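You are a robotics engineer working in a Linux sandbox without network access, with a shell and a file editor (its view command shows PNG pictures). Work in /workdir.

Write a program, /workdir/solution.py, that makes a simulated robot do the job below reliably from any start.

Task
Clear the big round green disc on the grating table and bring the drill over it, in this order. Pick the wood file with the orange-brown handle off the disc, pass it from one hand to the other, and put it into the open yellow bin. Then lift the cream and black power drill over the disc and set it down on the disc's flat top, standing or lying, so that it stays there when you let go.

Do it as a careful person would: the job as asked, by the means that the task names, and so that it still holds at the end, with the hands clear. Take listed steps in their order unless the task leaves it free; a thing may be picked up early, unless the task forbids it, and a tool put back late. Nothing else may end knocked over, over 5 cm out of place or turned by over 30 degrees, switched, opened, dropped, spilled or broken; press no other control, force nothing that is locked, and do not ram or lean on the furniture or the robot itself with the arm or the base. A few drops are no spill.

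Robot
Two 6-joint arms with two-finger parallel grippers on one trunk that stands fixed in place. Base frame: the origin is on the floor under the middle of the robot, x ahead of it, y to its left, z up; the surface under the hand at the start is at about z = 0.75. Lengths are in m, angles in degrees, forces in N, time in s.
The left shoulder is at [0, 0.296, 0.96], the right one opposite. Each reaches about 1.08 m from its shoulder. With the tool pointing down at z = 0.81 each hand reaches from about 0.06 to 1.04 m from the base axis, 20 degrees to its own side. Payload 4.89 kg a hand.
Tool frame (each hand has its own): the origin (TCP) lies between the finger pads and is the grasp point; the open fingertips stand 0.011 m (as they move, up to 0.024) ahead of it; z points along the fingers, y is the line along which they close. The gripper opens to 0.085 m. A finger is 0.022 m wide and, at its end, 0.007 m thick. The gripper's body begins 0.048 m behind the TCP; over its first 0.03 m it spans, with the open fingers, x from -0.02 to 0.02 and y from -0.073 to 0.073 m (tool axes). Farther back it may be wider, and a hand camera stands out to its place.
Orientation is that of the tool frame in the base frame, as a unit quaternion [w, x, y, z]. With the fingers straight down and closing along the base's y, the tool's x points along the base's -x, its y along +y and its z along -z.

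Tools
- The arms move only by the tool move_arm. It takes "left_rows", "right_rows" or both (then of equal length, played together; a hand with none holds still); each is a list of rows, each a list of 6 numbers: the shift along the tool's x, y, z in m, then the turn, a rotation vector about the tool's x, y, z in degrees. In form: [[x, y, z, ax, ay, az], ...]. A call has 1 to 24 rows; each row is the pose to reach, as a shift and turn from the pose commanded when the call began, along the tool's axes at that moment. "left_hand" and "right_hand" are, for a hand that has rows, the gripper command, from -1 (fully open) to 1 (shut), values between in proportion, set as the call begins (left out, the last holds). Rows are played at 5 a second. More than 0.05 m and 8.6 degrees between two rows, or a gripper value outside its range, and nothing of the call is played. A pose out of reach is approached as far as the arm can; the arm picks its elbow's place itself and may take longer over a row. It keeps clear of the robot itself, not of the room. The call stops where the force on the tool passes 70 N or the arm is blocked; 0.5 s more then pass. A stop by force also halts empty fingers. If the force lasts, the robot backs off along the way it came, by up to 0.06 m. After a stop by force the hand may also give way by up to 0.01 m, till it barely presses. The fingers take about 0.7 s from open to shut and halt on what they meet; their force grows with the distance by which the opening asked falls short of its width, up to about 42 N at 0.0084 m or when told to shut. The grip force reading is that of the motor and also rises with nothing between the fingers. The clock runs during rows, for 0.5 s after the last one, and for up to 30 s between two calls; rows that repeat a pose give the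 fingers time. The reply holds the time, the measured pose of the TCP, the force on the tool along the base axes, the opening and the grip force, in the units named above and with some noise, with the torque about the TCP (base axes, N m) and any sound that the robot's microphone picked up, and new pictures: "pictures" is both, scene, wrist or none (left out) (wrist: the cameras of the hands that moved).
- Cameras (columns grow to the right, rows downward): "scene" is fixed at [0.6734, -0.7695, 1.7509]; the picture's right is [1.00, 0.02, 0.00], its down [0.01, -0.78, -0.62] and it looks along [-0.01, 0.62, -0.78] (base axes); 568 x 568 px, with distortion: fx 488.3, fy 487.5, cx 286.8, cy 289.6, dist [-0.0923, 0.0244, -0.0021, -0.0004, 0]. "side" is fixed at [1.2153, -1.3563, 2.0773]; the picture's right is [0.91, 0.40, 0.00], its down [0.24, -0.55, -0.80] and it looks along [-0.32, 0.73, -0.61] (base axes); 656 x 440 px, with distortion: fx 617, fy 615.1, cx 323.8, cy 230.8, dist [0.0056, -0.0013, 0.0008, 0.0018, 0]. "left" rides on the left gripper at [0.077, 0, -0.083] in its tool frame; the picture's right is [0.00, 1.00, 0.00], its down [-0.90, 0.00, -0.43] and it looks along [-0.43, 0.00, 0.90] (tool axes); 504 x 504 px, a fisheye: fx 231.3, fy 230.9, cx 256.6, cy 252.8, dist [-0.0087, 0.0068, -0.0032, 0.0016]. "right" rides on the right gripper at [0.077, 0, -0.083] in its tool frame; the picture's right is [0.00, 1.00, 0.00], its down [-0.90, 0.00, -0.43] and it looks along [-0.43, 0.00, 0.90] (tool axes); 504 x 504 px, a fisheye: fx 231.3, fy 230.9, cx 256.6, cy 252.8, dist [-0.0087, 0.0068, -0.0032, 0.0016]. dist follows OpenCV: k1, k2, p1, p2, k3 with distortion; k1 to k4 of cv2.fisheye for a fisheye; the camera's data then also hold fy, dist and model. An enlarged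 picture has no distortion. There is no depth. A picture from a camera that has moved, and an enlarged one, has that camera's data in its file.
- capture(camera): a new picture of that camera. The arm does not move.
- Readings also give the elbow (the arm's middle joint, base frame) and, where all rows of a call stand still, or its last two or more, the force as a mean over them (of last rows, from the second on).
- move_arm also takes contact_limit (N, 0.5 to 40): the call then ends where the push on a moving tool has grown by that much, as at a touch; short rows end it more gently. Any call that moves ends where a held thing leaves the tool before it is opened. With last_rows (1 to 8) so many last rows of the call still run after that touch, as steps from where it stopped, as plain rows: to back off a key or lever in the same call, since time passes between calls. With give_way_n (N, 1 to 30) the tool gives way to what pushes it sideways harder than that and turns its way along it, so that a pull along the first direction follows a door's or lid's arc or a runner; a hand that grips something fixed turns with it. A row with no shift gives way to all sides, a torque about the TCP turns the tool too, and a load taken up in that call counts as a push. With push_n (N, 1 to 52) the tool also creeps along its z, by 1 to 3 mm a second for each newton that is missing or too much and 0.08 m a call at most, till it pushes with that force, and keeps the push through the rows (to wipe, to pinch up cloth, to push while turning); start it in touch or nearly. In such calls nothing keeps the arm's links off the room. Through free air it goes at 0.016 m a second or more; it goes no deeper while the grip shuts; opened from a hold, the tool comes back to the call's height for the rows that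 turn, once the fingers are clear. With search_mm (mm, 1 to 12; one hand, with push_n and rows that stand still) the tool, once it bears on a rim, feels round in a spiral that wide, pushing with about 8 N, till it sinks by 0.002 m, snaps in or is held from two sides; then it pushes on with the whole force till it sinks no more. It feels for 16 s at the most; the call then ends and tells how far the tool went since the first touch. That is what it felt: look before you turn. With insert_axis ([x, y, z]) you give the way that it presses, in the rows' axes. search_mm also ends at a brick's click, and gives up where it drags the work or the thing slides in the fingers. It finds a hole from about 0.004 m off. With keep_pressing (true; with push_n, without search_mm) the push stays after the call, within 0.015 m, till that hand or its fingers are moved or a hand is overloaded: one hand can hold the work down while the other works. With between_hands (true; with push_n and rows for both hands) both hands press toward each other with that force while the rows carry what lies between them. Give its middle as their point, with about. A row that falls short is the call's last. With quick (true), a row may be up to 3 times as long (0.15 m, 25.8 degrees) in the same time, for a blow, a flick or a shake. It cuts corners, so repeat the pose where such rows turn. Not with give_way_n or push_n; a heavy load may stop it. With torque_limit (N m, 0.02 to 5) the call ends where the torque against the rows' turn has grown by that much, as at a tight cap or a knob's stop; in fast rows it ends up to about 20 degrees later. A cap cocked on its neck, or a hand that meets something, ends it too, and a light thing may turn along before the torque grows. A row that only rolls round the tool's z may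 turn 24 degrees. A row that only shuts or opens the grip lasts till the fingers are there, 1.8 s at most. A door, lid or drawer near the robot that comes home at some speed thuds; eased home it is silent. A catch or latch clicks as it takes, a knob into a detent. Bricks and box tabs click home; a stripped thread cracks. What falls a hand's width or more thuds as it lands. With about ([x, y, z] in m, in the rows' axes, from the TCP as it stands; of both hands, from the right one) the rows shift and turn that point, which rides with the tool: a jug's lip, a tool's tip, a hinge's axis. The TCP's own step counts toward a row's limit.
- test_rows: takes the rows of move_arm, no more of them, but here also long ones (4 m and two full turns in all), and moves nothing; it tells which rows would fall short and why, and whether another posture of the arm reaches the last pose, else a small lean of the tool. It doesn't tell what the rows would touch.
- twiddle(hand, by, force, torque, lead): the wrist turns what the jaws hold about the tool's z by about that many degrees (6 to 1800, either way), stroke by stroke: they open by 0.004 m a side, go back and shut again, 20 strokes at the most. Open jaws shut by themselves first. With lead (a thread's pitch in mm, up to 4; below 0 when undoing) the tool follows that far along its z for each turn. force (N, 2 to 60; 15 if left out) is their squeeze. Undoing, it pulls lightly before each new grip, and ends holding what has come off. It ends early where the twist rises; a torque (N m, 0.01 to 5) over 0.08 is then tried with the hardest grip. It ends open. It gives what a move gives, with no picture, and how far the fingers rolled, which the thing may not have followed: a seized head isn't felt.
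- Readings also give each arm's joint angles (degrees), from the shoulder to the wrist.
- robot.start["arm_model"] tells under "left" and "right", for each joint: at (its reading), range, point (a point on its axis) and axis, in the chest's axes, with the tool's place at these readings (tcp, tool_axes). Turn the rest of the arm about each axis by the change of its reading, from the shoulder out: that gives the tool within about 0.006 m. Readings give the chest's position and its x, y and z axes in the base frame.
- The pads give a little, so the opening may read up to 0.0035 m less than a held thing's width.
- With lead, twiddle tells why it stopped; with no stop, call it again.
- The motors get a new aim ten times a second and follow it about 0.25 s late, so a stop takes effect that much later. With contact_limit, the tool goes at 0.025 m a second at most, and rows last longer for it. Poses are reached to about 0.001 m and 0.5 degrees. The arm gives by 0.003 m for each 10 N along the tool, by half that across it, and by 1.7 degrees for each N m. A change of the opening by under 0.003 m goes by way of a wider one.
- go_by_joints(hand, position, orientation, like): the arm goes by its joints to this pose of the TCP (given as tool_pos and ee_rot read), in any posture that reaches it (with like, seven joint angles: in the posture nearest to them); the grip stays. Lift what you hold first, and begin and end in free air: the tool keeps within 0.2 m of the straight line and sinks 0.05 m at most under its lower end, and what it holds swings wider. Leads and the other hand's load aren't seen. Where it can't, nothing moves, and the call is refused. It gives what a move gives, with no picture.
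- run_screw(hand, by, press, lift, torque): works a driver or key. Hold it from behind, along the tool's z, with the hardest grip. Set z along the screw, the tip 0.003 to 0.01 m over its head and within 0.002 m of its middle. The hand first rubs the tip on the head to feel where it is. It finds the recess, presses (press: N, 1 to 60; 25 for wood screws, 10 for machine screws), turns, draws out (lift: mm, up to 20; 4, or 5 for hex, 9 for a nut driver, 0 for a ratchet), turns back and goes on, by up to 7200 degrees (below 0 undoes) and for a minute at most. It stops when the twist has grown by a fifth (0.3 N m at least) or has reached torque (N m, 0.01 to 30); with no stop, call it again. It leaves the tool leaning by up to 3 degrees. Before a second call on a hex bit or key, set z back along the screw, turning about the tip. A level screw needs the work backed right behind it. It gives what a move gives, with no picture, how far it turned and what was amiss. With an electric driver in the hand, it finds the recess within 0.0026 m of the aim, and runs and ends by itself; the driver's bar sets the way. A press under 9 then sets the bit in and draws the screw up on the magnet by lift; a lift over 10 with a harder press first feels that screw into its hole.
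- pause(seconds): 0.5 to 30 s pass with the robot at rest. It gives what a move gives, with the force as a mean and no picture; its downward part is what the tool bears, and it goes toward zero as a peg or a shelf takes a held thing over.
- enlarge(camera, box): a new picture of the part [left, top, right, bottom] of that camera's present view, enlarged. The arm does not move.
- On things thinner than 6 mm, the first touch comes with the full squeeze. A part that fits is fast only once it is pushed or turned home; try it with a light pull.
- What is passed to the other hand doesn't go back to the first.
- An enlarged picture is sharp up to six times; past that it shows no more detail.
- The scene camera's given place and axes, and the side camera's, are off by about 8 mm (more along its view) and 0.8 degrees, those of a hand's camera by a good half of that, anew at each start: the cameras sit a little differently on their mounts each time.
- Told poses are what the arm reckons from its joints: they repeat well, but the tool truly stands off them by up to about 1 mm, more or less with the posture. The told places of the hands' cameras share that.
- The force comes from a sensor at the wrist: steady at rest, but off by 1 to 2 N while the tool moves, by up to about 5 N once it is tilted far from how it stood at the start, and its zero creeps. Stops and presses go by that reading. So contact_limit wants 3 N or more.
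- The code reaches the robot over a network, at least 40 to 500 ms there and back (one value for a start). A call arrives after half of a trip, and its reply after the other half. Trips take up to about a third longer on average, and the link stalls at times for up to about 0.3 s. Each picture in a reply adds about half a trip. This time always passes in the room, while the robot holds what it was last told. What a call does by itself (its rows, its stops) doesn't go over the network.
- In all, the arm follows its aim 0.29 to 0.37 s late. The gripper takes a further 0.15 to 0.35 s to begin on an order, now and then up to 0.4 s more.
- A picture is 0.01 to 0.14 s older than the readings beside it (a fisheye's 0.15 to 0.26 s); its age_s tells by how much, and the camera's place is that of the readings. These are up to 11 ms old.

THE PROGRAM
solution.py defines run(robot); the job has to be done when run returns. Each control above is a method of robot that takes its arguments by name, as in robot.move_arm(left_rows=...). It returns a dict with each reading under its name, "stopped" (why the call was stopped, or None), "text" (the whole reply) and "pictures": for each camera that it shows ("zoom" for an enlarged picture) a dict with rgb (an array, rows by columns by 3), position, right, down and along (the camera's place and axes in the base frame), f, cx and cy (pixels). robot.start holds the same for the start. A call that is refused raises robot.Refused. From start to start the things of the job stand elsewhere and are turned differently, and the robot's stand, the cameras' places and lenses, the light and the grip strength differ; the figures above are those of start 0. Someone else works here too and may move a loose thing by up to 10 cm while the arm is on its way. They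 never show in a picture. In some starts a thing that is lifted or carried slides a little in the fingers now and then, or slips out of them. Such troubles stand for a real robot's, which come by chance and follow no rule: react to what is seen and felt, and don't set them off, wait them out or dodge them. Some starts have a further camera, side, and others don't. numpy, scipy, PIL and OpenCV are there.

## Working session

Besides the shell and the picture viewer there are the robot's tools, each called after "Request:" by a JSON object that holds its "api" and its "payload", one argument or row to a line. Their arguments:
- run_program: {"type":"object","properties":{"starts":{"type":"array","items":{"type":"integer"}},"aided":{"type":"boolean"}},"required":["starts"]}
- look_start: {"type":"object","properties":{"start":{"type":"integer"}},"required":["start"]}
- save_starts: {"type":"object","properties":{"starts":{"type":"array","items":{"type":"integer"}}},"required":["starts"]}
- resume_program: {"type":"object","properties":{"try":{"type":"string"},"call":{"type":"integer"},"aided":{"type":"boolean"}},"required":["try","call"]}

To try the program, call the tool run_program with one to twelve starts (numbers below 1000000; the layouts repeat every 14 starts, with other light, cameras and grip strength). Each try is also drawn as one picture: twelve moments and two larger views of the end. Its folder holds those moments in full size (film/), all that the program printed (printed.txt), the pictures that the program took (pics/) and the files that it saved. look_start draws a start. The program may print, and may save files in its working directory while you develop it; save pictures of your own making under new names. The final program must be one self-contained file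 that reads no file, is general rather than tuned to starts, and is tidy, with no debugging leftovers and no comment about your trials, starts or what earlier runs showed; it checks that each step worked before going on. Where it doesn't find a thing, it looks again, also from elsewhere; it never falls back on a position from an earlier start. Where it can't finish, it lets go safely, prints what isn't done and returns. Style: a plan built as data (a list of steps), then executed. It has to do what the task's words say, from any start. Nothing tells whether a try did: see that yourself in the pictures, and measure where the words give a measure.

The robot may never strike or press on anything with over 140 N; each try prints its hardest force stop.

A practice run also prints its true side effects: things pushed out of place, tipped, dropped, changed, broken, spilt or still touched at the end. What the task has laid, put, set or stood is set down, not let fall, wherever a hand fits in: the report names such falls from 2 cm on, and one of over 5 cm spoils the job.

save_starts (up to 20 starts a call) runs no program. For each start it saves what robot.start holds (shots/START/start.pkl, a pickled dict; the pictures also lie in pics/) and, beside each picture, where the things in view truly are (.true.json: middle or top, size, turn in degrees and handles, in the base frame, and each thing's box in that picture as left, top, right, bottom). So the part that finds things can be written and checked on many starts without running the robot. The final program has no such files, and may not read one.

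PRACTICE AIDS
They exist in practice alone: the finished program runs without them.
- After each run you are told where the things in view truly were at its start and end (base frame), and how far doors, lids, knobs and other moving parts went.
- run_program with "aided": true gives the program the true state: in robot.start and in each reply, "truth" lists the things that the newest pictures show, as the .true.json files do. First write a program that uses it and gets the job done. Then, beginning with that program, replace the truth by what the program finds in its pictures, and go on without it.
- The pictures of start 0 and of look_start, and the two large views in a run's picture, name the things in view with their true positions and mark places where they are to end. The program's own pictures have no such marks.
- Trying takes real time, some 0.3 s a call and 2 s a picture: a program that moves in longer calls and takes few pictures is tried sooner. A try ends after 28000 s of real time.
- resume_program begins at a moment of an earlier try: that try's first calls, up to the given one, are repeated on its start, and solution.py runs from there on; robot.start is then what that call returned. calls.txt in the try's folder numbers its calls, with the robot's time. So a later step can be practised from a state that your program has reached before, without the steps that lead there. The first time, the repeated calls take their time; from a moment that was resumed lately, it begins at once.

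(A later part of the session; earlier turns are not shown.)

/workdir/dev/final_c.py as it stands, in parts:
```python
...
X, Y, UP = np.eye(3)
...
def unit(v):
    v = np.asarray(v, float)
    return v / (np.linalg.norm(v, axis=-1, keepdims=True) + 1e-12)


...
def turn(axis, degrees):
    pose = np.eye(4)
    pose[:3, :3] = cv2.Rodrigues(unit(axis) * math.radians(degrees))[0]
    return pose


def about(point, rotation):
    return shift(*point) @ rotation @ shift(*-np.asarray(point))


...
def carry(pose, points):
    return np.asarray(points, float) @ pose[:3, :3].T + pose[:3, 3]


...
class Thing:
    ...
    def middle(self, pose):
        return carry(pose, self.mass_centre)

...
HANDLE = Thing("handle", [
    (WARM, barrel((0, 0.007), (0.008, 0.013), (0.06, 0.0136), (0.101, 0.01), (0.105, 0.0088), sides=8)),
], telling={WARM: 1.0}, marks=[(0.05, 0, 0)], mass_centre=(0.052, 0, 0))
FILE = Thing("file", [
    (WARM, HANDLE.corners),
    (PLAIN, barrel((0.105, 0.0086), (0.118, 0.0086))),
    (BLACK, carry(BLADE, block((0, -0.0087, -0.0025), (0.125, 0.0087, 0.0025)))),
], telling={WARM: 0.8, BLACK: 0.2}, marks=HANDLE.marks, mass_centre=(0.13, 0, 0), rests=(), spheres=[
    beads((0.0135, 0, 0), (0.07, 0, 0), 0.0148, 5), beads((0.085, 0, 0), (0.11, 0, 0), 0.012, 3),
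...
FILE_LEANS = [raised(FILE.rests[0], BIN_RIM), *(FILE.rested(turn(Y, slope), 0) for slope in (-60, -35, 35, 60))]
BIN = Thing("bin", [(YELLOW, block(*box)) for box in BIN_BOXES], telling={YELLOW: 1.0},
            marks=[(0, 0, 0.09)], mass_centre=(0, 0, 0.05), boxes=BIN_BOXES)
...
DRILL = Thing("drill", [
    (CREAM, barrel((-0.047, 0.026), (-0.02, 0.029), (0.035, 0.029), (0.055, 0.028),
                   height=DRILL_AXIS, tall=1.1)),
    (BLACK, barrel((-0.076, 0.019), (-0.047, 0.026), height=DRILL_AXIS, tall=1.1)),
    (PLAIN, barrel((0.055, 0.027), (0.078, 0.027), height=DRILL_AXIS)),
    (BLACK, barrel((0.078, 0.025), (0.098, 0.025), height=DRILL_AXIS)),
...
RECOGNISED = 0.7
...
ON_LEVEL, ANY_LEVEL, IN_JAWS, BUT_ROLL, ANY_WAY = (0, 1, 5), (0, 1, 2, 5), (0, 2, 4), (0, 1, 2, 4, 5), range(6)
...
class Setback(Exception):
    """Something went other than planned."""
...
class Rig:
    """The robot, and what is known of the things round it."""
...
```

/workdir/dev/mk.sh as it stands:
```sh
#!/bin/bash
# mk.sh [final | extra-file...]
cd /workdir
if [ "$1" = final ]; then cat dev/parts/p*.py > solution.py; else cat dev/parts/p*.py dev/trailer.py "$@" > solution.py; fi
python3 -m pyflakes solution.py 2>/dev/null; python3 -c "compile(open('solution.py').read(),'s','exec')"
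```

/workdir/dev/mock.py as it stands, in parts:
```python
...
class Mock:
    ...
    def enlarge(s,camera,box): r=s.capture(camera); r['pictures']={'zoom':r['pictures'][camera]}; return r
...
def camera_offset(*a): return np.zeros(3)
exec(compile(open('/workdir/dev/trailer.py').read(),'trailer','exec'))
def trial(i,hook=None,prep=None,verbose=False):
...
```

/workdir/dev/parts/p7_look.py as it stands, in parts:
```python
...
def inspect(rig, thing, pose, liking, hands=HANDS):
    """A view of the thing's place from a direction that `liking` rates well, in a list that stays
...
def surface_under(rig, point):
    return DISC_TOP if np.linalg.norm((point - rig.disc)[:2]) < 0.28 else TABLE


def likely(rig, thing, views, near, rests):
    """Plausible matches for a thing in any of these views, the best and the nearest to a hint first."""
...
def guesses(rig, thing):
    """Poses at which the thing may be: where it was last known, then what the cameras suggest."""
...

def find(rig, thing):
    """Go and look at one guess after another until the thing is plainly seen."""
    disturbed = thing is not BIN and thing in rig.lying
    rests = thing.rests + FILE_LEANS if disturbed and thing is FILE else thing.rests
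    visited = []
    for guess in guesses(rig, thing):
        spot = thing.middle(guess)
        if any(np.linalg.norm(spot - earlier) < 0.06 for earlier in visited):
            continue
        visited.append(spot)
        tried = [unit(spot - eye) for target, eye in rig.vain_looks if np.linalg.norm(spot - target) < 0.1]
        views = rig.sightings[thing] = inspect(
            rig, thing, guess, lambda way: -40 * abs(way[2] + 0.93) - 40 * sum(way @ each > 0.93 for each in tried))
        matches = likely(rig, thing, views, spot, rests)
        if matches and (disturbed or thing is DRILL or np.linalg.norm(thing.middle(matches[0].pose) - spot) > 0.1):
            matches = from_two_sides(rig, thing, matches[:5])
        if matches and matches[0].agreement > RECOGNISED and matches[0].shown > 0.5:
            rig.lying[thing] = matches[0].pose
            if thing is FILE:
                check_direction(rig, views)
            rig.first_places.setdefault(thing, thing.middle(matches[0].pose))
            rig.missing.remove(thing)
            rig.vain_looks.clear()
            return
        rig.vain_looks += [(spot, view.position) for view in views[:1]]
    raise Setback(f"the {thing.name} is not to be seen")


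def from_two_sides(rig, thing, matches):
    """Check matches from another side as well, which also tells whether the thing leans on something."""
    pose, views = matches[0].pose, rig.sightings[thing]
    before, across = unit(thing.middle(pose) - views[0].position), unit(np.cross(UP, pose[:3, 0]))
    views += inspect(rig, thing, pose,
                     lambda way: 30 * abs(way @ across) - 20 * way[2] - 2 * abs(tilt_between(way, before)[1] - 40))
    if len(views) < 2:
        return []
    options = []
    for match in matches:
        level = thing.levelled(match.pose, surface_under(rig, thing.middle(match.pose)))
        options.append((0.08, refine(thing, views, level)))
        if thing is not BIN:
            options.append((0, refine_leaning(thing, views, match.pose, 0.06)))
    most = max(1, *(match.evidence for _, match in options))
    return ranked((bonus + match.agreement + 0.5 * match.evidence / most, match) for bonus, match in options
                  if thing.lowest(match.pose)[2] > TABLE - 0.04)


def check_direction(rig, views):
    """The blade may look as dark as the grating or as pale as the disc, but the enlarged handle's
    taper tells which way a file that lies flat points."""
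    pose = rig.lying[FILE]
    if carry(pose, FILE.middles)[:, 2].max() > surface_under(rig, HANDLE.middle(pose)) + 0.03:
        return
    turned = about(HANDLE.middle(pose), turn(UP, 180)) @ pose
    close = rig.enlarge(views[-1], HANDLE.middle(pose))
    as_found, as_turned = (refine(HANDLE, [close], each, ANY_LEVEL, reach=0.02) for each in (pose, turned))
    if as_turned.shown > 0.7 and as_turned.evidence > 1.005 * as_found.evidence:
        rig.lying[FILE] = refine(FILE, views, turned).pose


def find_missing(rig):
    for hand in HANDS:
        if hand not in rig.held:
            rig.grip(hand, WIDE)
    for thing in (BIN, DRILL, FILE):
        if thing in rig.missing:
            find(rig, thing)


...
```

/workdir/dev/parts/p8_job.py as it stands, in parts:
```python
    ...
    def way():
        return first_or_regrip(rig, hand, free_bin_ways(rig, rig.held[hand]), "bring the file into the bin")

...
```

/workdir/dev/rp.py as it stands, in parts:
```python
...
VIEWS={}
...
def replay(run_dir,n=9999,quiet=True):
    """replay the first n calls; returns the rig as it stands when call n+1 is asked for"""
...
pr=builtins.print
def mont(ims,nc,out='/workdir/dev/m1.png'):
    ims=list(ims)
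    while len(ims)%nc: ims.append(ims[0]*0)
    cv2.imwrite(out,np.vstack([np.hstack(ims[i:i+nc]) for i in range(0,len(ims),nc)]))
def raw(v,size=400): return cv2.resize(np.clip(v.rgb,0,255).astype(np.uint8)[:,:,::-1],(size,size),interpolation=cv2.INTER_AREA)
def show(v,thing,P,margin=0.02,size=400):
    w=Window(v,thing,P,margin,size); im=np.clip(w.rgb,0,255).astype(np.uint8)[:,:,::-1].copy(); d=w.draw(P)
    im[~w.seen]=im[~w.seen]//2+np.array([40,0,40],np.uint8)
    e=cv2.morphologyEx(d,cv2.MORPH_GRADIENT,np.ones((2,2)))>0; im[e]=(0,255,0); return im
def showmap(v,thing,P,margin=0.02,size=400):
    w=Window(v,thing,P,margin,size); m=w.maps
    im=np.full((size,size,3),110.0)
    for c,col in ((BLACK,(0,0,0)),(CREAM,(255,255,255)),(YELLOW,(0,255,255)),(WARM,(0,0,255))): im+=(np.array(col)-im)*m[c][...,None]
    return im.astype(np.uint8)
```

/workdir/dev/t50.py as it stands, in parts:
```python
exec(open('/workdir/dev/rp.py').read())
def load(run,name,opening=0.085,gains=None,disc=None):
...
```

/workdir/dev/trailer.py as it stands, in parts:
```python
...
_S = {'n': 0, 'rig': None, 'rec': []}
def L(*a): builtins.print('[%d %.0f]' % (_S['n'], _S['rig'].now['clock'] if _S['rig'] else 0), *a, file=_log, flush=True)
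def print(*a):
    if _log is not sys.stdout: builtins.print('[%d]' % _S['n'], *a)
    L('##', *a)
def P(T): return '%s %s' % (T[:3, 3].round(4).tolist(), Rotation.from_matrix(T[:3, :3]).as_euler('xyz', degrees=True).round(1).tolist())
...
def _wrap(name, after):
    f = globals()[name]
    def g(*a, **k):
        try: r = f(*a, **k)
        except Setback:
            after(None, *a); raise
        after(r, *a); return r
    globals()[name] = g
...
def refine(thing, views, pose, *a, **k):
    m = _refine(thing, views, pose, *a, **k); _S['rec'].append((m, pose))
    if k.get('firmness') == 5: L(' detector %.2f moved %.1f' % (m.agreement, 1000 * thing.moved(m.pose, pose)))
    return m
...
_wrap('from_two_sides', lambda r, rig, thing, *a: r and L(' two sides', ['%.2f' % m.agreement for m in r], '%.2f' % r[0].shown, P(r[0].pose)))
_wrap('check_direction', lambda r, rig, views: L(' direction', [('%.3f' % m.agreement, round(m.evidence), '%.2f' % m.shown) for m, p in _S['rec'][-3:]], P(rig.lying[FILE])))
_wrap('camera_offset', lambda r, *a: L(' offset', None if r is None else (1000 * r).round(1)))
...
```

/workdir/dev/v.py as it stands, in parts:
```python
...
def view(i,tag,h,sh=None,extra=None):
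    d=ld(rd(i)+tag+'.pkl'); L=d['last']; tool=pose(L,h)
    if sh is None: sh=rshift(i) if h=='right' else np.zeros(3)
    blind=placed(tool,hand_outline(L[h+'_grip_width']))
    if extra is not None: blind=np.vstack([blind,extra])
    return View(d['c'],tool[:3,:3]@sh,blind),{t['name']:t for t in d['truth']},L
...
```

Request:
{"api": "run_program", "payload": {
  "starts": [232,236,237,238,239,240]
}}

```text
start 232: the program ran to its end; ended at 251 s after 109 calls; force stops 0; side effects: none; picture: runs/033_start232/film.png
truly, at the start (base frame, m): wood file middle [0.836, -0.489, 1.012], turned -159.0 degrees; parts bin middle [0.805, 0.214, 0.812], turned 120.0 degrees; power drill middle [0.938, 0.008, 0.888], turned 180.0 degrees; green disc top top [0.764, -0.456, 0.997], turned 0.0 degrees
truly, at the end (base frame, m): wood file middle [0.806, 0.211, 0.767], turned -118.0 degrees; parts bin middle [0.804, 0.215, 0.812], turned 121.0 degrees; power drill middle [0.782, -0.478, 1.136], turned 135.0 degrees; drill chuck middle [0.694, -0.39, 1.195], turned to -0.0 degrees (shut 0.0, open 360.0); drill torque collar middle [0.721, -0.417, 1.195], turned to 240.0 degrees (shut 0.0, open 240.0); drill speed switch middle [0.771, -0.467, 1.229], slid to 0.0 (shut 0.0, open 0.012); drill trigger middle [0.76, -0.456, 1.145], slid to -0.0 (shut 0.0, open 0.009); battery release button middle [0.727, -0.423, 1.034], turned to -0.0 degrees (shut 0.0, open 12.0); drill battery middle [0.77, -0.466, 1.023], turned 135.0 degrees
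truly, parts that move: drill chuck turns from 0 (shut) to 360 (open) degrees: 0 at the start, 0 to 0 on the way, -0 at the end; drill torque collar turns from 0 (shut) to 240 (open) degrees: 240 at the start, 240 to 240 on the way, 240 at the end; drill speed switch slides from 0 (shut) to 12 (open) mm: 0 at the start, 0 to 0 on the way, 0 at the end; drill direction switch slides from -5 (shut) to 5 (open) mm: 5 at the start, 5 to 5 on the way, 5 at the end; drill trigger slides from 0 (shut) to 9 (open) mm: -0 at the start, -0 to -0 on the way, -0 at the end; battery release button turns from 0 (shut) to 12 (open) degrees: -0 at the start, -0 to -0 on the way, -0 at the end
[39] Setback in 'pick up the file': the right hand missed the file
[109] Done: the file is in the bin and the drill is on the disc.

start 236: the program ran to its end; ended at 238 s after 102 calls; force stops 0; side effects: none; picture: runs/033_start236/film.png
truly, at the start (base frame, m): wood file middle [0.657, -0.297, 1.012], turned 97.0 degrees; parts bin middle [0.652, 0.221, 0.812], turned -43.0 degrees; power drill middle [0.888, 0.058, 0.888], turned 180.0 degrees; green disc top top [0.714, -0.406, 0.997], turned 0.0 degrees
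truly, at the end (base frame, m): wood file middle [0.657, 0.225, 0.767], turned 74.0 degrees; parts bin middle [0.652, 0.221, 0.812], turned -43.0 degrees; power drill middle [0.71, -0.416, 1.136], turned 135.0 degrees; green disc top top [0.714, -0.406, 0.997], turned 0.0 degrees; drill chuck middle [0.621, -0.329, 1.195], turned to -0.0 degrees (shut 0.0, open 360.0); drill torque collar middle [0.648, -0.355, 1.195], turned to 240.0 degrees (shut 0.0, open 240.0); drill speed switch middle [0.698, -0.405, 1.229], slid to 0.0 (shut 0.0, open 0.012); drill direction switch middle [0.699, -0.413, 1.163], slid to 0.005 (shut -0.005, open 0.005); drill trigger middle [0.687, -0.394, 1.145], slid to -0.0 (shut 0.0, open 0.009); battery release button middle [0.654, -0.362, 1.034], turned to -0.0 degrees (shut 0.0, open 12.0); drill battery middle [0.697, -0.404, 1.023], turned 135.0 degrees
truly, parts that move: drill chuck turns from 0 (shut) to 360 (open) degrees: 0 at the start, 0 to 0 on the way, -0 at the end; drill torque collar turns from 0 (shut) to 240 (open) degrees: 240 at the start, 240 to 240 on the way, 240 at the end; drill speed switch slides from 0 (shut) to 12 (open) mm: 0 at the start, 0 to 0 on the way, 0 at the end; drill trigger slides from 0 (shut) to 9 (open) mm: -0 at the start, -0 to -0 on the way, -0 at the end; drill direction switch slides from -5 (shut) to 5 (open) mm: 5 at the start, 5 to 5 on the way, 5 at the end; battery release button turns from 0 (shut) to 12 (open) degrees: -0 at the start, -0 to -0 on the way, -0 at the end
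[102] Done: the file is in the bin and the drill is on the disc.

start 237: the program ran to its end; ended at 265 s after 118 calls; force stops 0; side effects: none; picture: runs/033_start237/film.png
truly, at the start (base frame, m): wood file middle [0.758, -0.288, 1.012], turned 175.0 degrees; parts bin middle [0.795, 0.375, 0.812], turned 63.0 degrees; power drill middle [0.888, 0.158, 0.888], turned 180.0 degrees; green disc top top [0.714, -0.306, 0.997], turned 0.0 degrees; drill chuck middle [0.763, 0.158, 0.948], turned to 0.0 degrees (shut 0.0, open 360.0); drill torque collar middle [0.801, 0.158, 0.948], turned to 240.0 degrees (shut 0.0, open 240.0)
truly, at the end (base frame, m): wood file middle [0.794, 0.376, 0.768], turned 126.0 degrees; parts bin middle [0.795, 0.375, 0.812], turned 63.0 degrees; power drill middle [0.712, -0.326, 1.136], turned 150.0 degrees; green disc top top [0.714, -0.306, 0.997], turned 0.0 degrees; drill chuck middle [0.604, -0.263, 1.195], turned to -0.0 degrees (shut 0.0, open 360.0); drill torque collar middle [0.637, -0.282, 1.195], turned to 240.0 degrees (shut 0.0, open 240.0); drill speed switch middle [0.698, -0.318, 1.229], slid to 0.0 (shut 0.0, open 0.012); drill direction switch middle [0.701, -0.325, 1.163], slid to 0.005 (shut -0.005, open 0.005); drill trigger middle [0.685, -0.31, 1.145], slid to -0.0 (shut 0.0, open 0.009); battery release button middle [0.645, -0.287, 1.034], turned to -0.0 degrees (shut 0.0, open 12.0); drill battery middle [0.696, -0.317, 1.023], turned 150.0 degrees
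truly, parts that move: drill chuck turns from 0 (shut) to 360 (open) degrees: 0 at the start, 0 to 0 on the way, -0 at the end; drill torque collar turns from 0 (shut) to 240 (open) degrees: 240 at the start, 240 to 240 on the way, 240 at the end; drill speed switch slides from 0 (shut) to 12 (open) mm: 0 at the start, 0 to 0 on the way, 0 at the end; drill trigger slides from 0 (shut) to 9 (open) mm: -0 at the start, -0 to -0 on the way, -0 at the end; battery release button turns from 0 (shut) to 12 (open) degrees: -0 at the start, -0 to -0 on the way, -0 at the end; drill direction switch slides from -5 (shut) to 5 (open) mm: 5 at the start, 5 to 5 on the way, 5 at the end
[45] Setback in 'pick up the file': the right hand missed the file
[118] Done: the file is in the bin and the drill is on the disc.

start 238: the program ran to its end; ended at 222 s after 103 calls; force stops 0; side effects: none; picture: runs/033_start238/film.png
truly, at the start (base frame, m): wood file middle [0.855, -0.33, 1.012], turned 89.0 degrees; parts bin middle [0.598, 0.239, 0.812], turned -24.0 degrees; power drill middle [0.888, 0.058, 0.888], turned 180.0 degrees; green disc top top [0.714, -0.406, 0.997], turned 0.0 degrees
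truly, at the end (base frame, m): wood file middle [0.601, 0.243, 0.766], turned 94.0 degrees; parts bin middle [0.598, 0.239, 0.812], turned -24.0 degrees; power drill middle [0.718, -0.417, 1.136], turned 135.0 degrees; green disc top top [0.714, -0.406, 0.997], turned 0.0 degrees; drill chuck middle [0.629, -0.329, 1.195], turned to -0.0 degrees (shut 0.0, open 360.0); drill torque collar middle [0.656, -0.356, 1.195], turned to 240.0 degrees (shut 0.0, open 240.0); drill speed switch middle [0.707, -0.406, 1.229], slid to 0.0 (shut 0.0, open 0.012); drill direction switch middle [0.707, -0.413, 1.163], slid to 0.005 (shut -0.005, open 0.005); drill trigger middle [0.696, -0.395, 1.145], slid to -0.0 (shut 0.0, open 0.009); battery release button middle [0.663, -0.362, 1.034], turned to -0.0 degrees (shut 0.0, open 12.0); drill battery middle [0.705, -0.404, 1.023], turned 135.0 degrees
truly, parts that move: drill chuck turns from 0 (shut) to 360 (open) degrees: 0 at the start, 0 to 0 on the way, -0 at the end; drill torque collar turns from 0 (shut) to 240 (open) degrees: 240 at the start, 240 to 240 on the way, 240 at the end; drill speed switch slides from 0 (shut) to 12 (open) mm: 0 at the start, 0 to 0 on the way, 0 at the end; drill trigger slides from 0 (shut) to 9 (open) mm: -0 at the start, -0 to -0 on the way, -0 at the end; drill direction switch slides from -5 (shut) to 5 (open) mm: 5 at the start, 5 to 5 on the way, 5 at the end; battery release button turns from 0 (shut) to 12 (open) degrees: -0 at the start, -0 to -0 on the way, -0 at the end
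[103] Done: the file is in the bin and the drill is on the disc.

start 239: the program ran to its end; ended at 236 s after 100 calls; force stops 0; side effects: none; picture: runs/033_start239/film.png
truly, at the start (base frame, m): wood file middle [0.716, -0.386, 1.012], turned 123.0 degrees; parts bin middle [0.644, 0.217, 0.812], turned -179.0 degrees; power drill middle [0.938, 0.058, 0.888], turned 180.0 degrees; green disc top top [0.764, -0.406, 0.997], turned 0.0 degrees
truly, at the end (base frame, m): wood file middle [0.643, 0.215, 0.767], turned -62.0 degrees; parts bin middle [0.644, 0.217, 0.812], turned -179.0 degrees; power drill middle [0.776, -0.428, 1.136], turned 135.0 degrees; green disc top top [0.764, -0.406, 0.997], turned 0.0 degrees; drill chuck middle [0.688, -0.339, 1.195], turned to 0.0 degrees (shut 0.0, open 360.0); drill torque collar middle [0.714, -0.366, 1.195], turned to 240.0 degrees (shut 0.0, open 240.0); drill speed switch middle [0.764, -0.417, 1.229], slid to 0.0 (shut 0.0, open 0.012); drill trigger middle [0.754, -0.406, 1.145], slid to -0.0 (shut 0.0, open 0.009); battery release button middle [0.721, -0.373, 1.034], turned to -0.0 degrees (shut 0.0, open 12.0); drill battery middle [0.763, -0.415, 1.023], turned 135.0 degrees
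truly, parts that move: drill chuck turns from 0 (shut) to 360 (open) degrees: 0 at the start, 0 to 0 on the way, 0 at the end; drill torque collar turns from 0 (shut) to 240 (open) degrees: 240 at the start, 240 to 240 on the way, 240 at the end; drill speed switch slides from 0 (shut) to 12 (open) mm: 0 at the start, 0 to 0 on the way, 0 at the end; drill trigger slides from 0 (shut) to 9 (open) mm: -0 at the start, -0 to -0 on the way, -0 at the end; drill direction switch slides from -5 (shut) to 5 (open) mm: 5 at the start, 5 to 5 on the way, 5 at the end; battery release button turns from 0 (shut) to 12 (open) degrees: -0 at the start, -0 to -0 on the way, -0 at the end
[100] Done: the file is in the bin and the drill is on the disc.

start 240: the program ran to its end; ended at 278 s after 103 calls; force stops 0; side effects: none; picture: runs/033_start240/film.png
truly, at the start (base frame, m): wood file middle [0.575, -0.309, 1.012], turned 70.0 degrees; parts bin middle [0.578, 0.063, 0.812], turned 64.0 degrees; power drill middle [0.888, 0.058, 0.888], turned 180.0 degrees; green disc top top [0.714, -0.406, 0.997], turned 0.0 degrees
truly, at the end (base frame, m): wood file middle [0.58, 0.071, 0.767], turned 120.0 degrees; parts bin middle [0.578, 0.063, 0.812], turned 64.0 degrees; power drill middle [0.72, -0.418, 1.136], turned 134.0 degrees; green disc top top [0.714, -0.406, 0.997], turned 0.0 degrees; drill chuck middle [0.633, -0.329, 1.195], turned to -0.0 degrees (shut 0.0, open 360.0); drill torque collar middle [0.659, -0.356, 1.195], turned to 240.0 degrees (shut 0.0, open 240.0); drill speed switch middle [0.709, -0.406, 1.229], slid to 0.0 (shut 0.0, open 0.012); drill direction switch middle [0.71, -0.414, 1.163], slid to 0.005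 (shut -0.005, open 0.005); drill trigger middle [0.698, -0.395, 1.145], slid to -0.0 (shut 0.0, open 0.009); battery release button middle [0.666, -0.362, 1.034], turned to -0.0 degrees (shut 0.0, open 12.0); drill battery middle [0.708, -0.405, 1.023], turned 134.0 degrees
truly, parts that move: drill chuck turns from 0 (shut) to 360 (open) degrees: 0 at the start, 0 to 0 on the way, -0 at the end; drill torque collar turns from 0 (shut) to 240 (open) degrees: 240 at the start, 240 to 240 on the way, 240 at the end; drill speed switch slides from 0 (shut) to 12 (open) mm: 0 at the start, 0 to 0 on the way, 0 at the end; drill trigger slides from 0 (shut) to 9 (open) mm: -0 at the start, -0 to -0 on the way, -0 at the end; drill direction switch slides from -5 (shut) to 5 (open) mm: 5 at the start, 5 to 5 on the way, 5 at the end; battery release button turns from 0 (shut) to 12 (open) degrees: -0 at the start, -0 to -0 on the way, -0 at the end
[103] Done: the file is in the bin and the drill is on the disc.
```

```bash
cd /workdir; for s in 232 236 237 238 239 240; do echo == $s; grep -E "direction|likely file|two sides|recheck file|hold " runs/033_start$s/log.txt | cut -c1-220; done
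```

```text
== 232
[26 47]  two sides ['0.83', '0.83', '0.83', '0.83', '0.83', '0.83'] 1.00 [0.9316, 0.0049, 0.75] [0.0, 0.0, 179.2]
[30 47]  likely file 4 [('0.87/1.00', [0.831, -0.494, 1.01], -157), ('0.82/0.89', [0.84, -0.526, 1.01], -160), ('0.71/1.00', [0.974, -0.43, 1.01], 25)]
[32 58]  likely file 1 [('0.94/1.00', [0.829, -0.492, 1.01], -159), ('0.78/1.00', [0.977, -0.437, 1.01], 20)]
[33 58]  direction [('0.413', 13, '0.22'), ('0.967', 27208, '1.00'), ('0.901', 25571, '1.00')] [0.9508, -0.4453, 1.011] [0.0, 0.4, -158.9]
[35 62]  recheck file agr 0.97 shown 1.00 moved 1.6 [0.9517, -0.444, 1.011] [0.0, 0.4, -158.7]
[38 69]  recheck file agr 0.85 shown 0.87 moved 95.9 [1.013, -0.3714, 1.011] [0.0, 0.4, -152.5]
[42 77]  likely file 1 [('0.93/1.00', [0.899, -0.432, 1.01], -153), ('0.85/0.98', [1.039, -0.36, 1.01], 27), ('0.74/1.00', [0.968, -0.428, 0.888], -151)]
[46 90]  two sides ['0.93', '0.92', '0.93', '0.81', '0.82', '0.55', '0.49', '0.50', '0.42', '0.40'] 1.00 [1.016, -0.3718, 1.011] [0.0, 0.4, -152.9]
[47 90]  direction [('0.402', 79, '1.00'), ('0.939', 20832, '1.00'), ('0.876', 19514, '1.00')] [1.016, -0.3718, 1.011] [0.0, 0.4, -152.9]
[49 95]  recheck file agr 0.94 shown 0.98 moved 2.7 [1.0135, -0.3709, 1.011] [0.0, 0.4, -152.6]
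[52 102]  recheck file agr 0.93 shown 0.91 moved 1.1 [1.0124, -0.3709, 1.011] [0.0, 0.4, -152.5]
[55 106]  recheck file agr 0.92 shown 0.88 moved 0.9 [1.0127, -0.3708, 1.011] [0.0, 0.4, -152.7]
[62 124]  hold right file agr 0.86 [-0.0491, 0.0, 0.0348] [-180.0, 19.2, -0.0] w 0.0292
[70 140]  hold left file agr 0.65 [0.1341, -0.0076, -0.0031] [90.3, -4.8, 175.9] w 0.0048
[84 180]  recheck file agr 0.90 shown 1.00 moved 5.7 [0.8622, 0.3244, 0.7699] [-86.8, 0.0, -118.7]
[100 223]  hold right drill agr 0.83 [-0.0507, 0.0, 0.2015] [180.0, 25.4, 180.0] w 0.0584
== 236
[32 65]  two sides ['0.83', '0.83', '0.83', '0.83', '0.74', '0.77', '0.60', '0.55'] 1.00 [0.8902, 0.0576, 0.75] [0.0, 0.0, -178.3]
[36 65]  likely file 4 [('0.86/0.95', [0.65, -0.288, 1.01], 97), ('0.70/1.00', [0.67, -0.446, 1.01], -82), ('0.65/0.40', [0.959, 0.175, 0.763], -1)]
[38 76]  likely file 1 [('0.94/1.00', [0.657, -0.293, 1.01], 97), ('0.72/1.00', [0.677, -0.45, 1.01], -83)]
[39 76]  direction [('0.511', 10, '0.14'), ('0.941', 17105, '1.00'), ('0.906', 16513, '1.00')] [0.6732, -0.4225, 1.011] [0.0, 0.4, 97.2]
[41 82]  recheck file agr 0.95 shown 1.00 moved 2.4 [0.6711, -0.4216, 1.011] [0.0, 0.4, 96.9]
[44 88]  recheck file agr 0.94 shown 0.95 moved 1.2 [0.6718, -0.4206, 1.011] [0.0, 0.4, 97.0]
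[47 92]  recheck file agr 0.94 shown 0.92 moved 0.5 [0.6721, -0.4203, 1.011] [0.0, 0.4, 97.0]
[53 108]  hold right file agr 0.88 [-0.0485, 0.0, 0.0095] [-180.0, -2.4, -0.0] w 0.0291
[61 124]  hold left file agr 0.90 [0.1346, 0.0076, -0.0026] [-90.3, -4.2, -175.9] w 0.0047
[76 164]  recheck file agr 0.87 shown 1.00 moved 5.9 [0.6238, 0.1095, 0.7698] [92.6, -0.0, 74.1]
[93 211]  hold right drill agr 0.83 [-0.0615, -0.0, 0.2075] [180.0, 27.8, 180.0] w 0.0585
== 237
[32 60]  two sides ['0.80', '0.79', '0.79', '0.79', '0.71', '0.73', '0.53', '0.45', '0.59', '0.54'] 1.00 [0.8889, 0.1571, 0.75] [0.0, 0.0, -179.1]
[36 60]  likely file 4 [('0.91/0.93', [0.736, -0.291, 1.01], 175), ('0.86/0.94', [0.754, -0.296, 1.01], 176), ('0.72/1.00', [0.892, -0.311, 1.01], -9)]
[38 69]  likely file 1 [('0.93/1.00', [0.75, -0.287, 1.01], 176), ('0.77/1.00', [0.908, -0.299, 1.01], -4), ('0.60/0.39', [1.021, 0.271, 0.763], -2)]
[39 69]  direction [('0.538', 19, '0.25'), ('0.951', 26645, '1.00'), ('0.896', 25227, '1.00')] [0.8801, -0.2968, 1.011] [0.0, 0.4, 175.8]
[41 73]  recheck file agr 0.95 shown 1.00 moved 0.7 [0.8804, -0.2965, 1.011] [0.0, 0.4, 175.8]
[44 79]  recheck file agr 0.94 shown 0.95 moved 100.8 [0.9721, -0.337, 1.011] [0.0, 0.4, 172.3]
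[48 87]  likely file 1 [('0.91/1.00', [0.845, -0.32, 1.01], 173), ('0.85/1.00', [1.0, -0.34, 1.01], -7), ('0.78/0.94', [0.922, -0.365, 1.113], -49)]
[50 92]  two sides ['0.87', '0.87', '0.86', '0.75', '0.75', '0.75', '0.76', '0.62', '0.63', '0.44'] 1.00 [0.9748, -0.3369, 1.011] [0.0, 0.4, 172.3]
[51 92]  direction [('0.633', 1655, '1.00'), ('0.579', 20807, '0.51'), ('0.772', 10195, '1.00')] [0.9748, -0.3369, 1.011] [0.0, 0.4, 172.3]
[53 97]  recheck file agr 0.95 shown 0.97 moved 1.2 [0.9736, -0.3369, 1.011] [0.0, 0.4, 172.3]
[56 103]  recheck file agr 0.93 shown 0.91 moved 1.2 [0.9729, -0.3369, 1.011] [0.0, 0.4, 172.1]
[59 107]  recheck file agr 0.91 shown 0.88 moved 0.8 [0.9731, -0.3376, 1.011] [0.0, 0.4, 171.7]
[66 124]  hold right file agr 0.86 [-0.0487, -0.0, 0.0177] [-180.0, 9.6, 0.0] w 0.0292
[74 140]  hold left file agr 0.84 [0.1349, -0.0076, -0.0032] [90.3, -4.6, 175.9] w 0.0049
[90 187]  recheck file agr 0.89 shown 1.00 moved 6.3 [0.8666, 0.2762, 0.7698] [-92.6, -0.0, 127.1]
[108 236]  hold right drill agr 0.82 [-0.0803, -0.0, 0.1892] [180.0, 35.2, 180.0] w 0.0583
== 238
[32 59]  two sides ['0.81', '0.81', '0.84', '0.84', '0.73', '0.77', '0.56', '0.57'] 1.00 [0.8907, 0.0588, 0.75] [0.0, 0.0, -179.1]
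[36 59]  likely file 4 [('0.91/1.00', [0.86, -0.321, 1.01], 89), ('0.70/0.83', [0.859, -0.481, 1.01], -90), ('0.75/0.41', [0.837, -0.03, 0.763], 143)]
[38 69]  likely file 1 [('0.93/1.00', [0.856, -0.324, 1.01], 90), ('0.72/1.00', [0.857, -0.479, 1.01], -90), ('0.57/0.39', [0.975, 0.11, 0.763], -35)]
[39 69]  direction [('0.379', 19, '0.20'), ('0.966', 19228, '1.00'), ('0.925', 18540, '1.00')] [0.8561, -0.4543, 1.011] [0.0, 0.4, 90.0]
[41 75]  recheck file agr 0.97 shown 1.00 moved 2.9 [0.8532, -0.4545, 1.011] [0.0, 0.4, 89.6]
[44 81]  recheck file agr 0.96 shown 0.97 moved 0.4 [0.8536, -0.4545, 1.011] [0.0, 0.4, 89.6]
[47 85]  recheck file agr 0.95 shown 0.93 moved 0.1 [0.8536, -0.4544, 1.011] [0.0, 0.4, 89.6]
[53 99]  hold right file agr 0.85 [-0.0498, -0.0, 0.0119] [-180.0, -0.3, -0.0] w 0.0292
[61 115]  hold left file agr 0.87 [0.1346, 0.0076, -0.0046] [-90.4, -5.0, -175.9] w 0.0049
[76 154]  recheck file agr 0.85 shown 1.00 moved 6.2 [0.6065, 0.1245, 0.7698] [92.6, -0.0, 95.0]
[93 196]  hold right drill agr 0.84 [-0.0505, 0.0, 0.2017] [-180.0, 25.4, -180.0] w 0.0583
== 239
[29 55]  two sides ['0.83', '0.83', '0.84', '0.83', '0.69', '0.56', '0.56', '0.57', '0.46', '0.39'] 1.00 [0.9379, 0.0594, 0.75] [0.0, 0.0, -179.0]
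[33 55]  likely file 4 [('0.90/0.89', [0.711, -0.383, 1.01], 125), ('0.76/1.00', [0.705, -0.364, 1.01], 123), ('0.71/1.00', [0.803, -0.511, 1.01], -54)]
[35 66]  likely file 1 [('0.92/1.00', [0.713, -0.385, 1.01], 124), ('0.72/1.00', [0.801, -0.512, 1.01], -55)]
[36 66]  direction [('0.000', 0, '0.00'), ('0.968', 27527, '1.00'), ('0.924', 26416, '1.00')] [0.786, -0.4921, 1.011] [0.0, 0.4, 124.2]
[38 71]  recheck file agr 0.93 shown 1.00 moved 3.6 [0.7831, -0.49, 1.011] [0.0, 0.4, 123.9]
[41 77]  recheck file agr 0.91 shown 0.96 moved 1.4 [0.7831, -0.4886, 1.011] [0.0, 0.4, 124.0]
[44 82]  recheck file agr 0.89 shown 0.93 moved 0.8 [0.7836, -0.4885, 1.011] [0.0, 0.4, 123.9]
[53 107]  hold right file agr 0.88 [-0.0501, -0.0, 0.0094] [-180.0, -1.0, 0.0] w 0.0292
[61 124]  hold left file agr 0.88 [0.1355, 0.0076, -0.0044] [-90.4, -5.0, -175.9] w 0.0048
[76 166]  recheck file agr 0.91 shown 1.00 moved 1.0 [0.5854, 0.3236, 0.7698] [92.6, -0.0, -62.0]
[92 210]  hold right drill agr 0.84 [-0.0481, -0.0, 0.2015] [-180.0, 24.7, -180.0] w 0.0584
== 240
[32 77]  two sides ['0.79', '0.79', '0.81', '0.81', '0.68', '0.71', '0.59', '0.54'] 1.00 [0.8899, 0.0602, 0.75] [0.0, 0.0, -178.1]
[36 77]  likely file 4 [('0.92/1.00', [0.568, -0.302, 1.01], 70), ('0.92/0.87', [0.562, -0.301, 1.01], 70), ('0.70/1.00', [0.51, -0.449, 1.01], -109)]
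[38 90]  likely file 1 [('0.96/1.00', [0.578, -0.305, 1.01], 70), ('0.71/1.00', [0.523, -0.453, 1.01], -110)]
[39 90]  direction [('0.144', 9, '0.13'), ('0.950', 15043, '1.00'), ('0.899', 14323, '1.00')] [0.533, -0.4269, 1.011] [0.0, 0.4, 69.8]
[41 98]  recheck file agr 0.97 shown 1.00 moved 3.4 [0.5303, -0.4248, 1.011] [0.0, 0.4, 69.7]
[44 106]  recheck file agr 0.97 shown 0.96 moved 1.5 [0.5312, -0.4245, 1.011] [0.0, 0.4, 69.5]
[47 111]  recheck file agr 0.96 shown 0.92 moved 0.2 [0.5314, -0.4245, 1.011] [0.0, 0.4, 69.6]
[53 127]  hold right file agr 0.88 [-0.0496, -0.0, 0.009] [-180.0, -3.3, -0.0] w 0.0291
[61 146]  hold left file agr 0.83 [0.132, 0.0076, -0.0064] [-90.4, -5.3, -175.9] w 0.0048
[76 191]  recheck file agr 0.81 shown 1.00 moved 4.0 [0.6411, -0.0342, 0.7699] [86.8, 0.0, 119.1]
[94 247]  hold right drill agr 0.85 [-0.0588, -0.0, 0.2027] [180.0, 27.2, 180.0] w 0.0585
```

```bash
cd /workdir; cat > dev/t53.py <<'E'
exec(open('/workdir/dev/rp.py').read())
_en=Rig.enlarge; Z=[]
def en(s,*a,**k):
    v=_en(s,*a,**k); Z.append(v); return v
Rig.enlarge=en
rig=replay('033_start237',52)
v=Z[-1]; ms=[m for m,p in _S['rec'][-3:]]
pr([(m[1:],P(m.pose)) for m in ms], v.rgb.shape)
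p=rig.lying[FILE]; t=about(HANDLE.middle(p), turn(UP, 180)) @ p
a,b=(refine(HANDLE,[v],e,ANY_LEVEL,reach=0.02) for e in (p,t))
pr(a[1:],P(a.pose),b[1:],P(b.pose))
mont([raw(VIEWS[50]),raw(v),show(v,HANDLE,a.pose),show(v,HANDLE,b.pose),showmap(v,HANDLE,a.pose),showmap(v,HANDLE,p)],3)
E
python3 dev/t53.py
```

```text
[((np.float64(0.6332295071339157), np.float64(0.9998068987372608), np.float64(1655.0759857418946)), '[0.8624, -0.3232, 1.0231] [-1.2, -28.6, -17.5]'), ((np.float64(0.578786759199295), np.float64(0.5125544718821332), np.float64(20807.013891077866)), '[0.7542, -0.3226, 1.1568] [0.0, 0.4, -179.6]'), ((np.float64(0.772268064834984), np.float64(0.9999576862861254), np.float64(10194.568667141011)), '[0.876, -0.3251, 1.0215] [0.0, 0.4, -7.5]')] (504, 504, 3)
(np.float64(0.578786759199295), np.float64(0.5125544718821332), np.float64(20807.013891077866)) [0.7542, -0.3226, 1.1568] [0.0, 0.4, -179.6] (np.float64(0.772268064834984), np.float64(0.9999576862861254), np.float64(10194.568667141011)) [0.876, -0.3251, 1.0215] [0.0, 0.4, -7.5]
```

View /workdir/dev/m1.png

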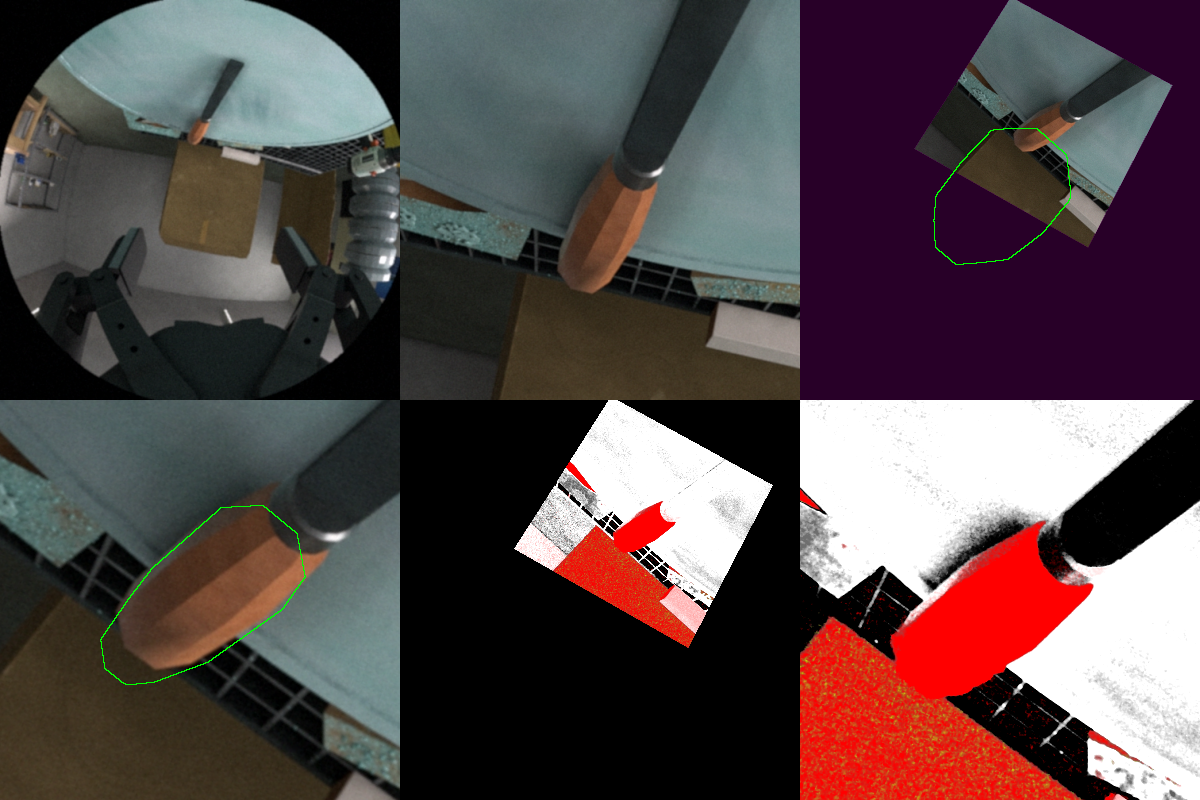

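```bash
cd /workdir; python3 - <<'E'
f='/workdir/dev/parts/p7_look.py'
s=open(f).read()
i=s.index('def find(rig, thing):'); j=s.index('def from_two_sides(')
s=s[:i]+'''def find(rig, thing):
    """Go and look at one guess after another until the thing is plainly seen."""
    visited = []
    for guess in guesses(rig, thing):
        spot = thing.middle(guess)
        if any(np.linalg.norm(spot - earlier) < 0.06 for earlier in visited):
            continue
        visited.append(spot)
        tried = [unit(spot - eye) for target, eye in rig.vain_looks if np.linalg.norm(spot - target) < 0.1]
        views = rig.sightings[thing] = inspect(
            rig, thing, guess, lambda way: -40 * abs(way[2] + 0.93) - 40 * sum(way @ each > 0.93 for each in tried))
        pose = examine(rig, thing, spot)
        if pose is not None:
            rig.lying[thing] = pose
            rig.first_places.setdefault(thing, thing.middle(pose))
            rig.missing.remove(thing)
            rig.vain_looks.clear()
            return
        rig.vain_looks += [(spot, view.position) for view in views[:1]]
    raise Setback(f"the {thing.name} is not to be seen")


def examine(rig, thing, spot):
    """The thing's pose, if the last look at this spot and, where in doubt, a second one show it plainly."""
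    views, disturbed = rig.sightings[thing], thing is not BIN and thing in rig.lying
    matches = likely(rig, thing, views, spot, thing.rests + FILE_LEANS if disturbed and thing is FILE else thing.rests)
    if not matches:
        return None
    close = rig.enlarge(views[0], HANDLE.middle(matches[0].pose)) if thing is FILE else None
    if disturbed or thing is DRILL or np.linalg.norm(thing.middle(matches[0].pose) - spot) > 0.1:
        matches = from_two_sides(rig, thing, matches[:5])
    if not matches or matches[0].agreement < RECOGNISED or matches[0].shown < 0.5:
        return None
    return right_way_round(rig, matches[0].pose, close) if thing is FILE else matches[0].pose


'''+s[j:]
i=s.index('def check_direction('); j=s.index('def find_missing(')
s=s[:i]+'''def right_way_round(rig, pose, close):
    """The blade may look as dark as the grating or as pale as the disc, but in a close view the
    handle's taper tells which way a file that lies flat points."""
    if carry(pose, FILE.middles)[:, 2].max() > surface_under(rig, HANDLE.middle(pose)) + 0.03:
        return pose
    turned = about(HANDLE.middle(pose), turn(UP, 180)) @ pose
    as_found, as_turned = (refine(HANDLE, [close], each, ANY_LEVEL, reach=0.02) for each in (pose, turned))
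    better = as_turned.evidence > 1.005 * as_found.evidence and as_turned.agreement > as_found.agreement
    return refine(FILE, rig.sightings[FILE], turned).pose if better and as_turned.shown > 0.7 else pose


'''+s[j:]
open(f,'w').write(s)
f='/workdir/dev/trailer.py'
s=open(f).read()
i=s.index("_wrap('check_direction'"); j=s.index("\n",i)
s=s[:i]+"""_wrap('right_way_round', lambda r, rig, pose, close: r is not None and L(' direction', 'KEPT' if r is pose else 'TURNED', [('%.3f' % m.agreement, round(m.evidence), '%.2f' % m.shown) for m, p in _S['rec'][-3:]], P(r)))"""+s[j:]
open(f,'w').write(s)
E
grep -n check_direction dev/*.py dev/parts/*.py | head; python3 dev/mock.py 0 5 | cut -c1-250; grep -l "direction" runs/*/log.txt | while read f; do echo $f $(grep direction $f | cut -c1-130); done | head -30
```

```text
dev/final_b.py:1150:                check_direction(rig, views)
dev/final_b.py:1178:def check_direction(rig, views):
dev/final_c.py:1150:                check_direction(rig, views)
dev/final_c.py:1178:def check_direction(rig, views):
0 t192 cpu7 calls97 pics42  ease18@83 disc-3@90 arm14@52 file8@68 bin2@65 drill12@79 ['rel file 9', 'rel drill -5'] []
5 t242 cpu23 calls118 pics48 ROOM ease8@48 disc-3@111 arm14@73 file8@89 bin2@86 drill8@52 ['rel drill -5', 'rel file 9', 'rel drill -5'] []
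runs/024_start88/log.txt [71 171] direction [('0.915', 3733, '1.00'), ('0.930', 3791, '1.00'), ('0.845', 1116, '1.00')] [0.7305, -0.0625, 0.764] [0.0, 0.4
runs/025_start96/log.txt [71 186] direction [('0.867', 1144, '0.86'), ('0.946', 10760, '1.00'), ('0.910', 10411, '1.00')] [0.697, -0.0432, 0.764] [0.0, 0.
runs/026_start96/log.txt [71 189] direction [('0.748', 857, '0.95'), ('0.946', 10761, '1.00'), ('0.908', 10374, '1.00')] [0.697, -0.0427, 0.764] [0.0, 0.4
runs/027_start96/log.txt [72 195] direction [('0.683', 1038, '1.00'), ('0.875', 10110, '1.00'), ('0.811', 9378, '1.00')] [0.6968, -0.0386, 0.764] [-0.0, 0 [106 300] direction [('0.713', 1068, '1.00'), ('0.934', 7668, '1.00'), ('0.879', 7262, '1.00')] [0.6757, 0.0731, 0.764] [-0.0, 0.
runs/028_start96/log.txt [71 184] direction [('0.868', 1134, '0.86'), ('0.948', 10755, '1.00'), ('0.909', 10363, '1.00')] [0.6967, -0.0431, 0.764] [0.0, 0
runs/029_start96/log.txt [71 184] direction [('0.868', 1134, '0.86'), ('0.948', 10755, '1.00'), ('0.909', 10363, '1.00')] [0.6967, -0.0431, 0.764] [0.0, 0
runs/033_start232/log.txt [33 58] direction [('0.413', 13, '0.22'), ('0.967', 27208, '1.00'), ('0.901', 25571, '1.00')] [0.9508, -0.4453, 1.011] [0.0, 0.4, [47 90] direction [('0.402', 79, '1.00'), ('0.939', 20832, '1.00'), ('0.876', 19514, '1.00')] [1.016, -0.3718, 1.011] [0.0, 0.4,
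runs/033_start236/log.txt [39 76] direction [('0.511', 10, '0.14'), ('0.941', 17105, '1.00'), ('0.906', 16513, '1.00')] [0.6732, -0.4225, 1.011] [0.0, 0.4,
runs/033_start237/log.txt [39 69] direction [('0.538', 19, '0.25'), ('0.951', 26645, '1.00'), ('0.896', 25227, '1.00')] [0.8801, -0.2968, 1.011] [0.0, 0.4, [51 92] direction [('0.633', 1655, '1.00'), ('0.579', 20807, '0.51'), ('0.772', 10195, '1.00')] [0.9748, -0.3369, 1.011] [0.0, 0.
runs/033_start238/log.txt [39 69] direction [('0.379', 19, '0.20'), ('0.966', 19228, '1.00'), ('0.925', 18540, '1.00')] [0.8561, -0.4543, 1.011] [0.0, 0.4,
runs/033_start239/log.txt [36 66] direction [('0.000', 0, '0.00'), ('0.968', 27527, '1.00'), ('0.924', 26416, '1.00')] [0.786, -0.4921, 1.011] [0.0, 0.4, 1
runs/033_start240/log.txt [39 90] direction [('0.144', 9, '0.13'), ('0.950', 15043, '1.00'), ('0.899', 14323, '1.00')] [0.533, -0.4269, 1.011] [0.0, 0.4, 6
```

```bash
cd /workdir; cat > dev/flip.py <<'E'


_rwr = right_way_round
def right_way_round(rig, pose, close):
    flip = lambda p: about(HANDLE.middle(p), turn(UP, 180)) @ p
    late = int(abs(rig.robot.start['left_tool_pos'][0]) * 1e4) % 2
    if not _S.get('flipped') and late:
        _S['flipped'] = True; print('FAULT: reversed after the check')
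        return flip(_rwr(rig, pose, close))
    if not late:
        print('FAULT: reversed before the check')
        return _rwr(rig, flip(pose), close)
    return _rwr(rig, pose, close)
E
dev/mk.sh dev/flip.py
```

```text
(no output)
```

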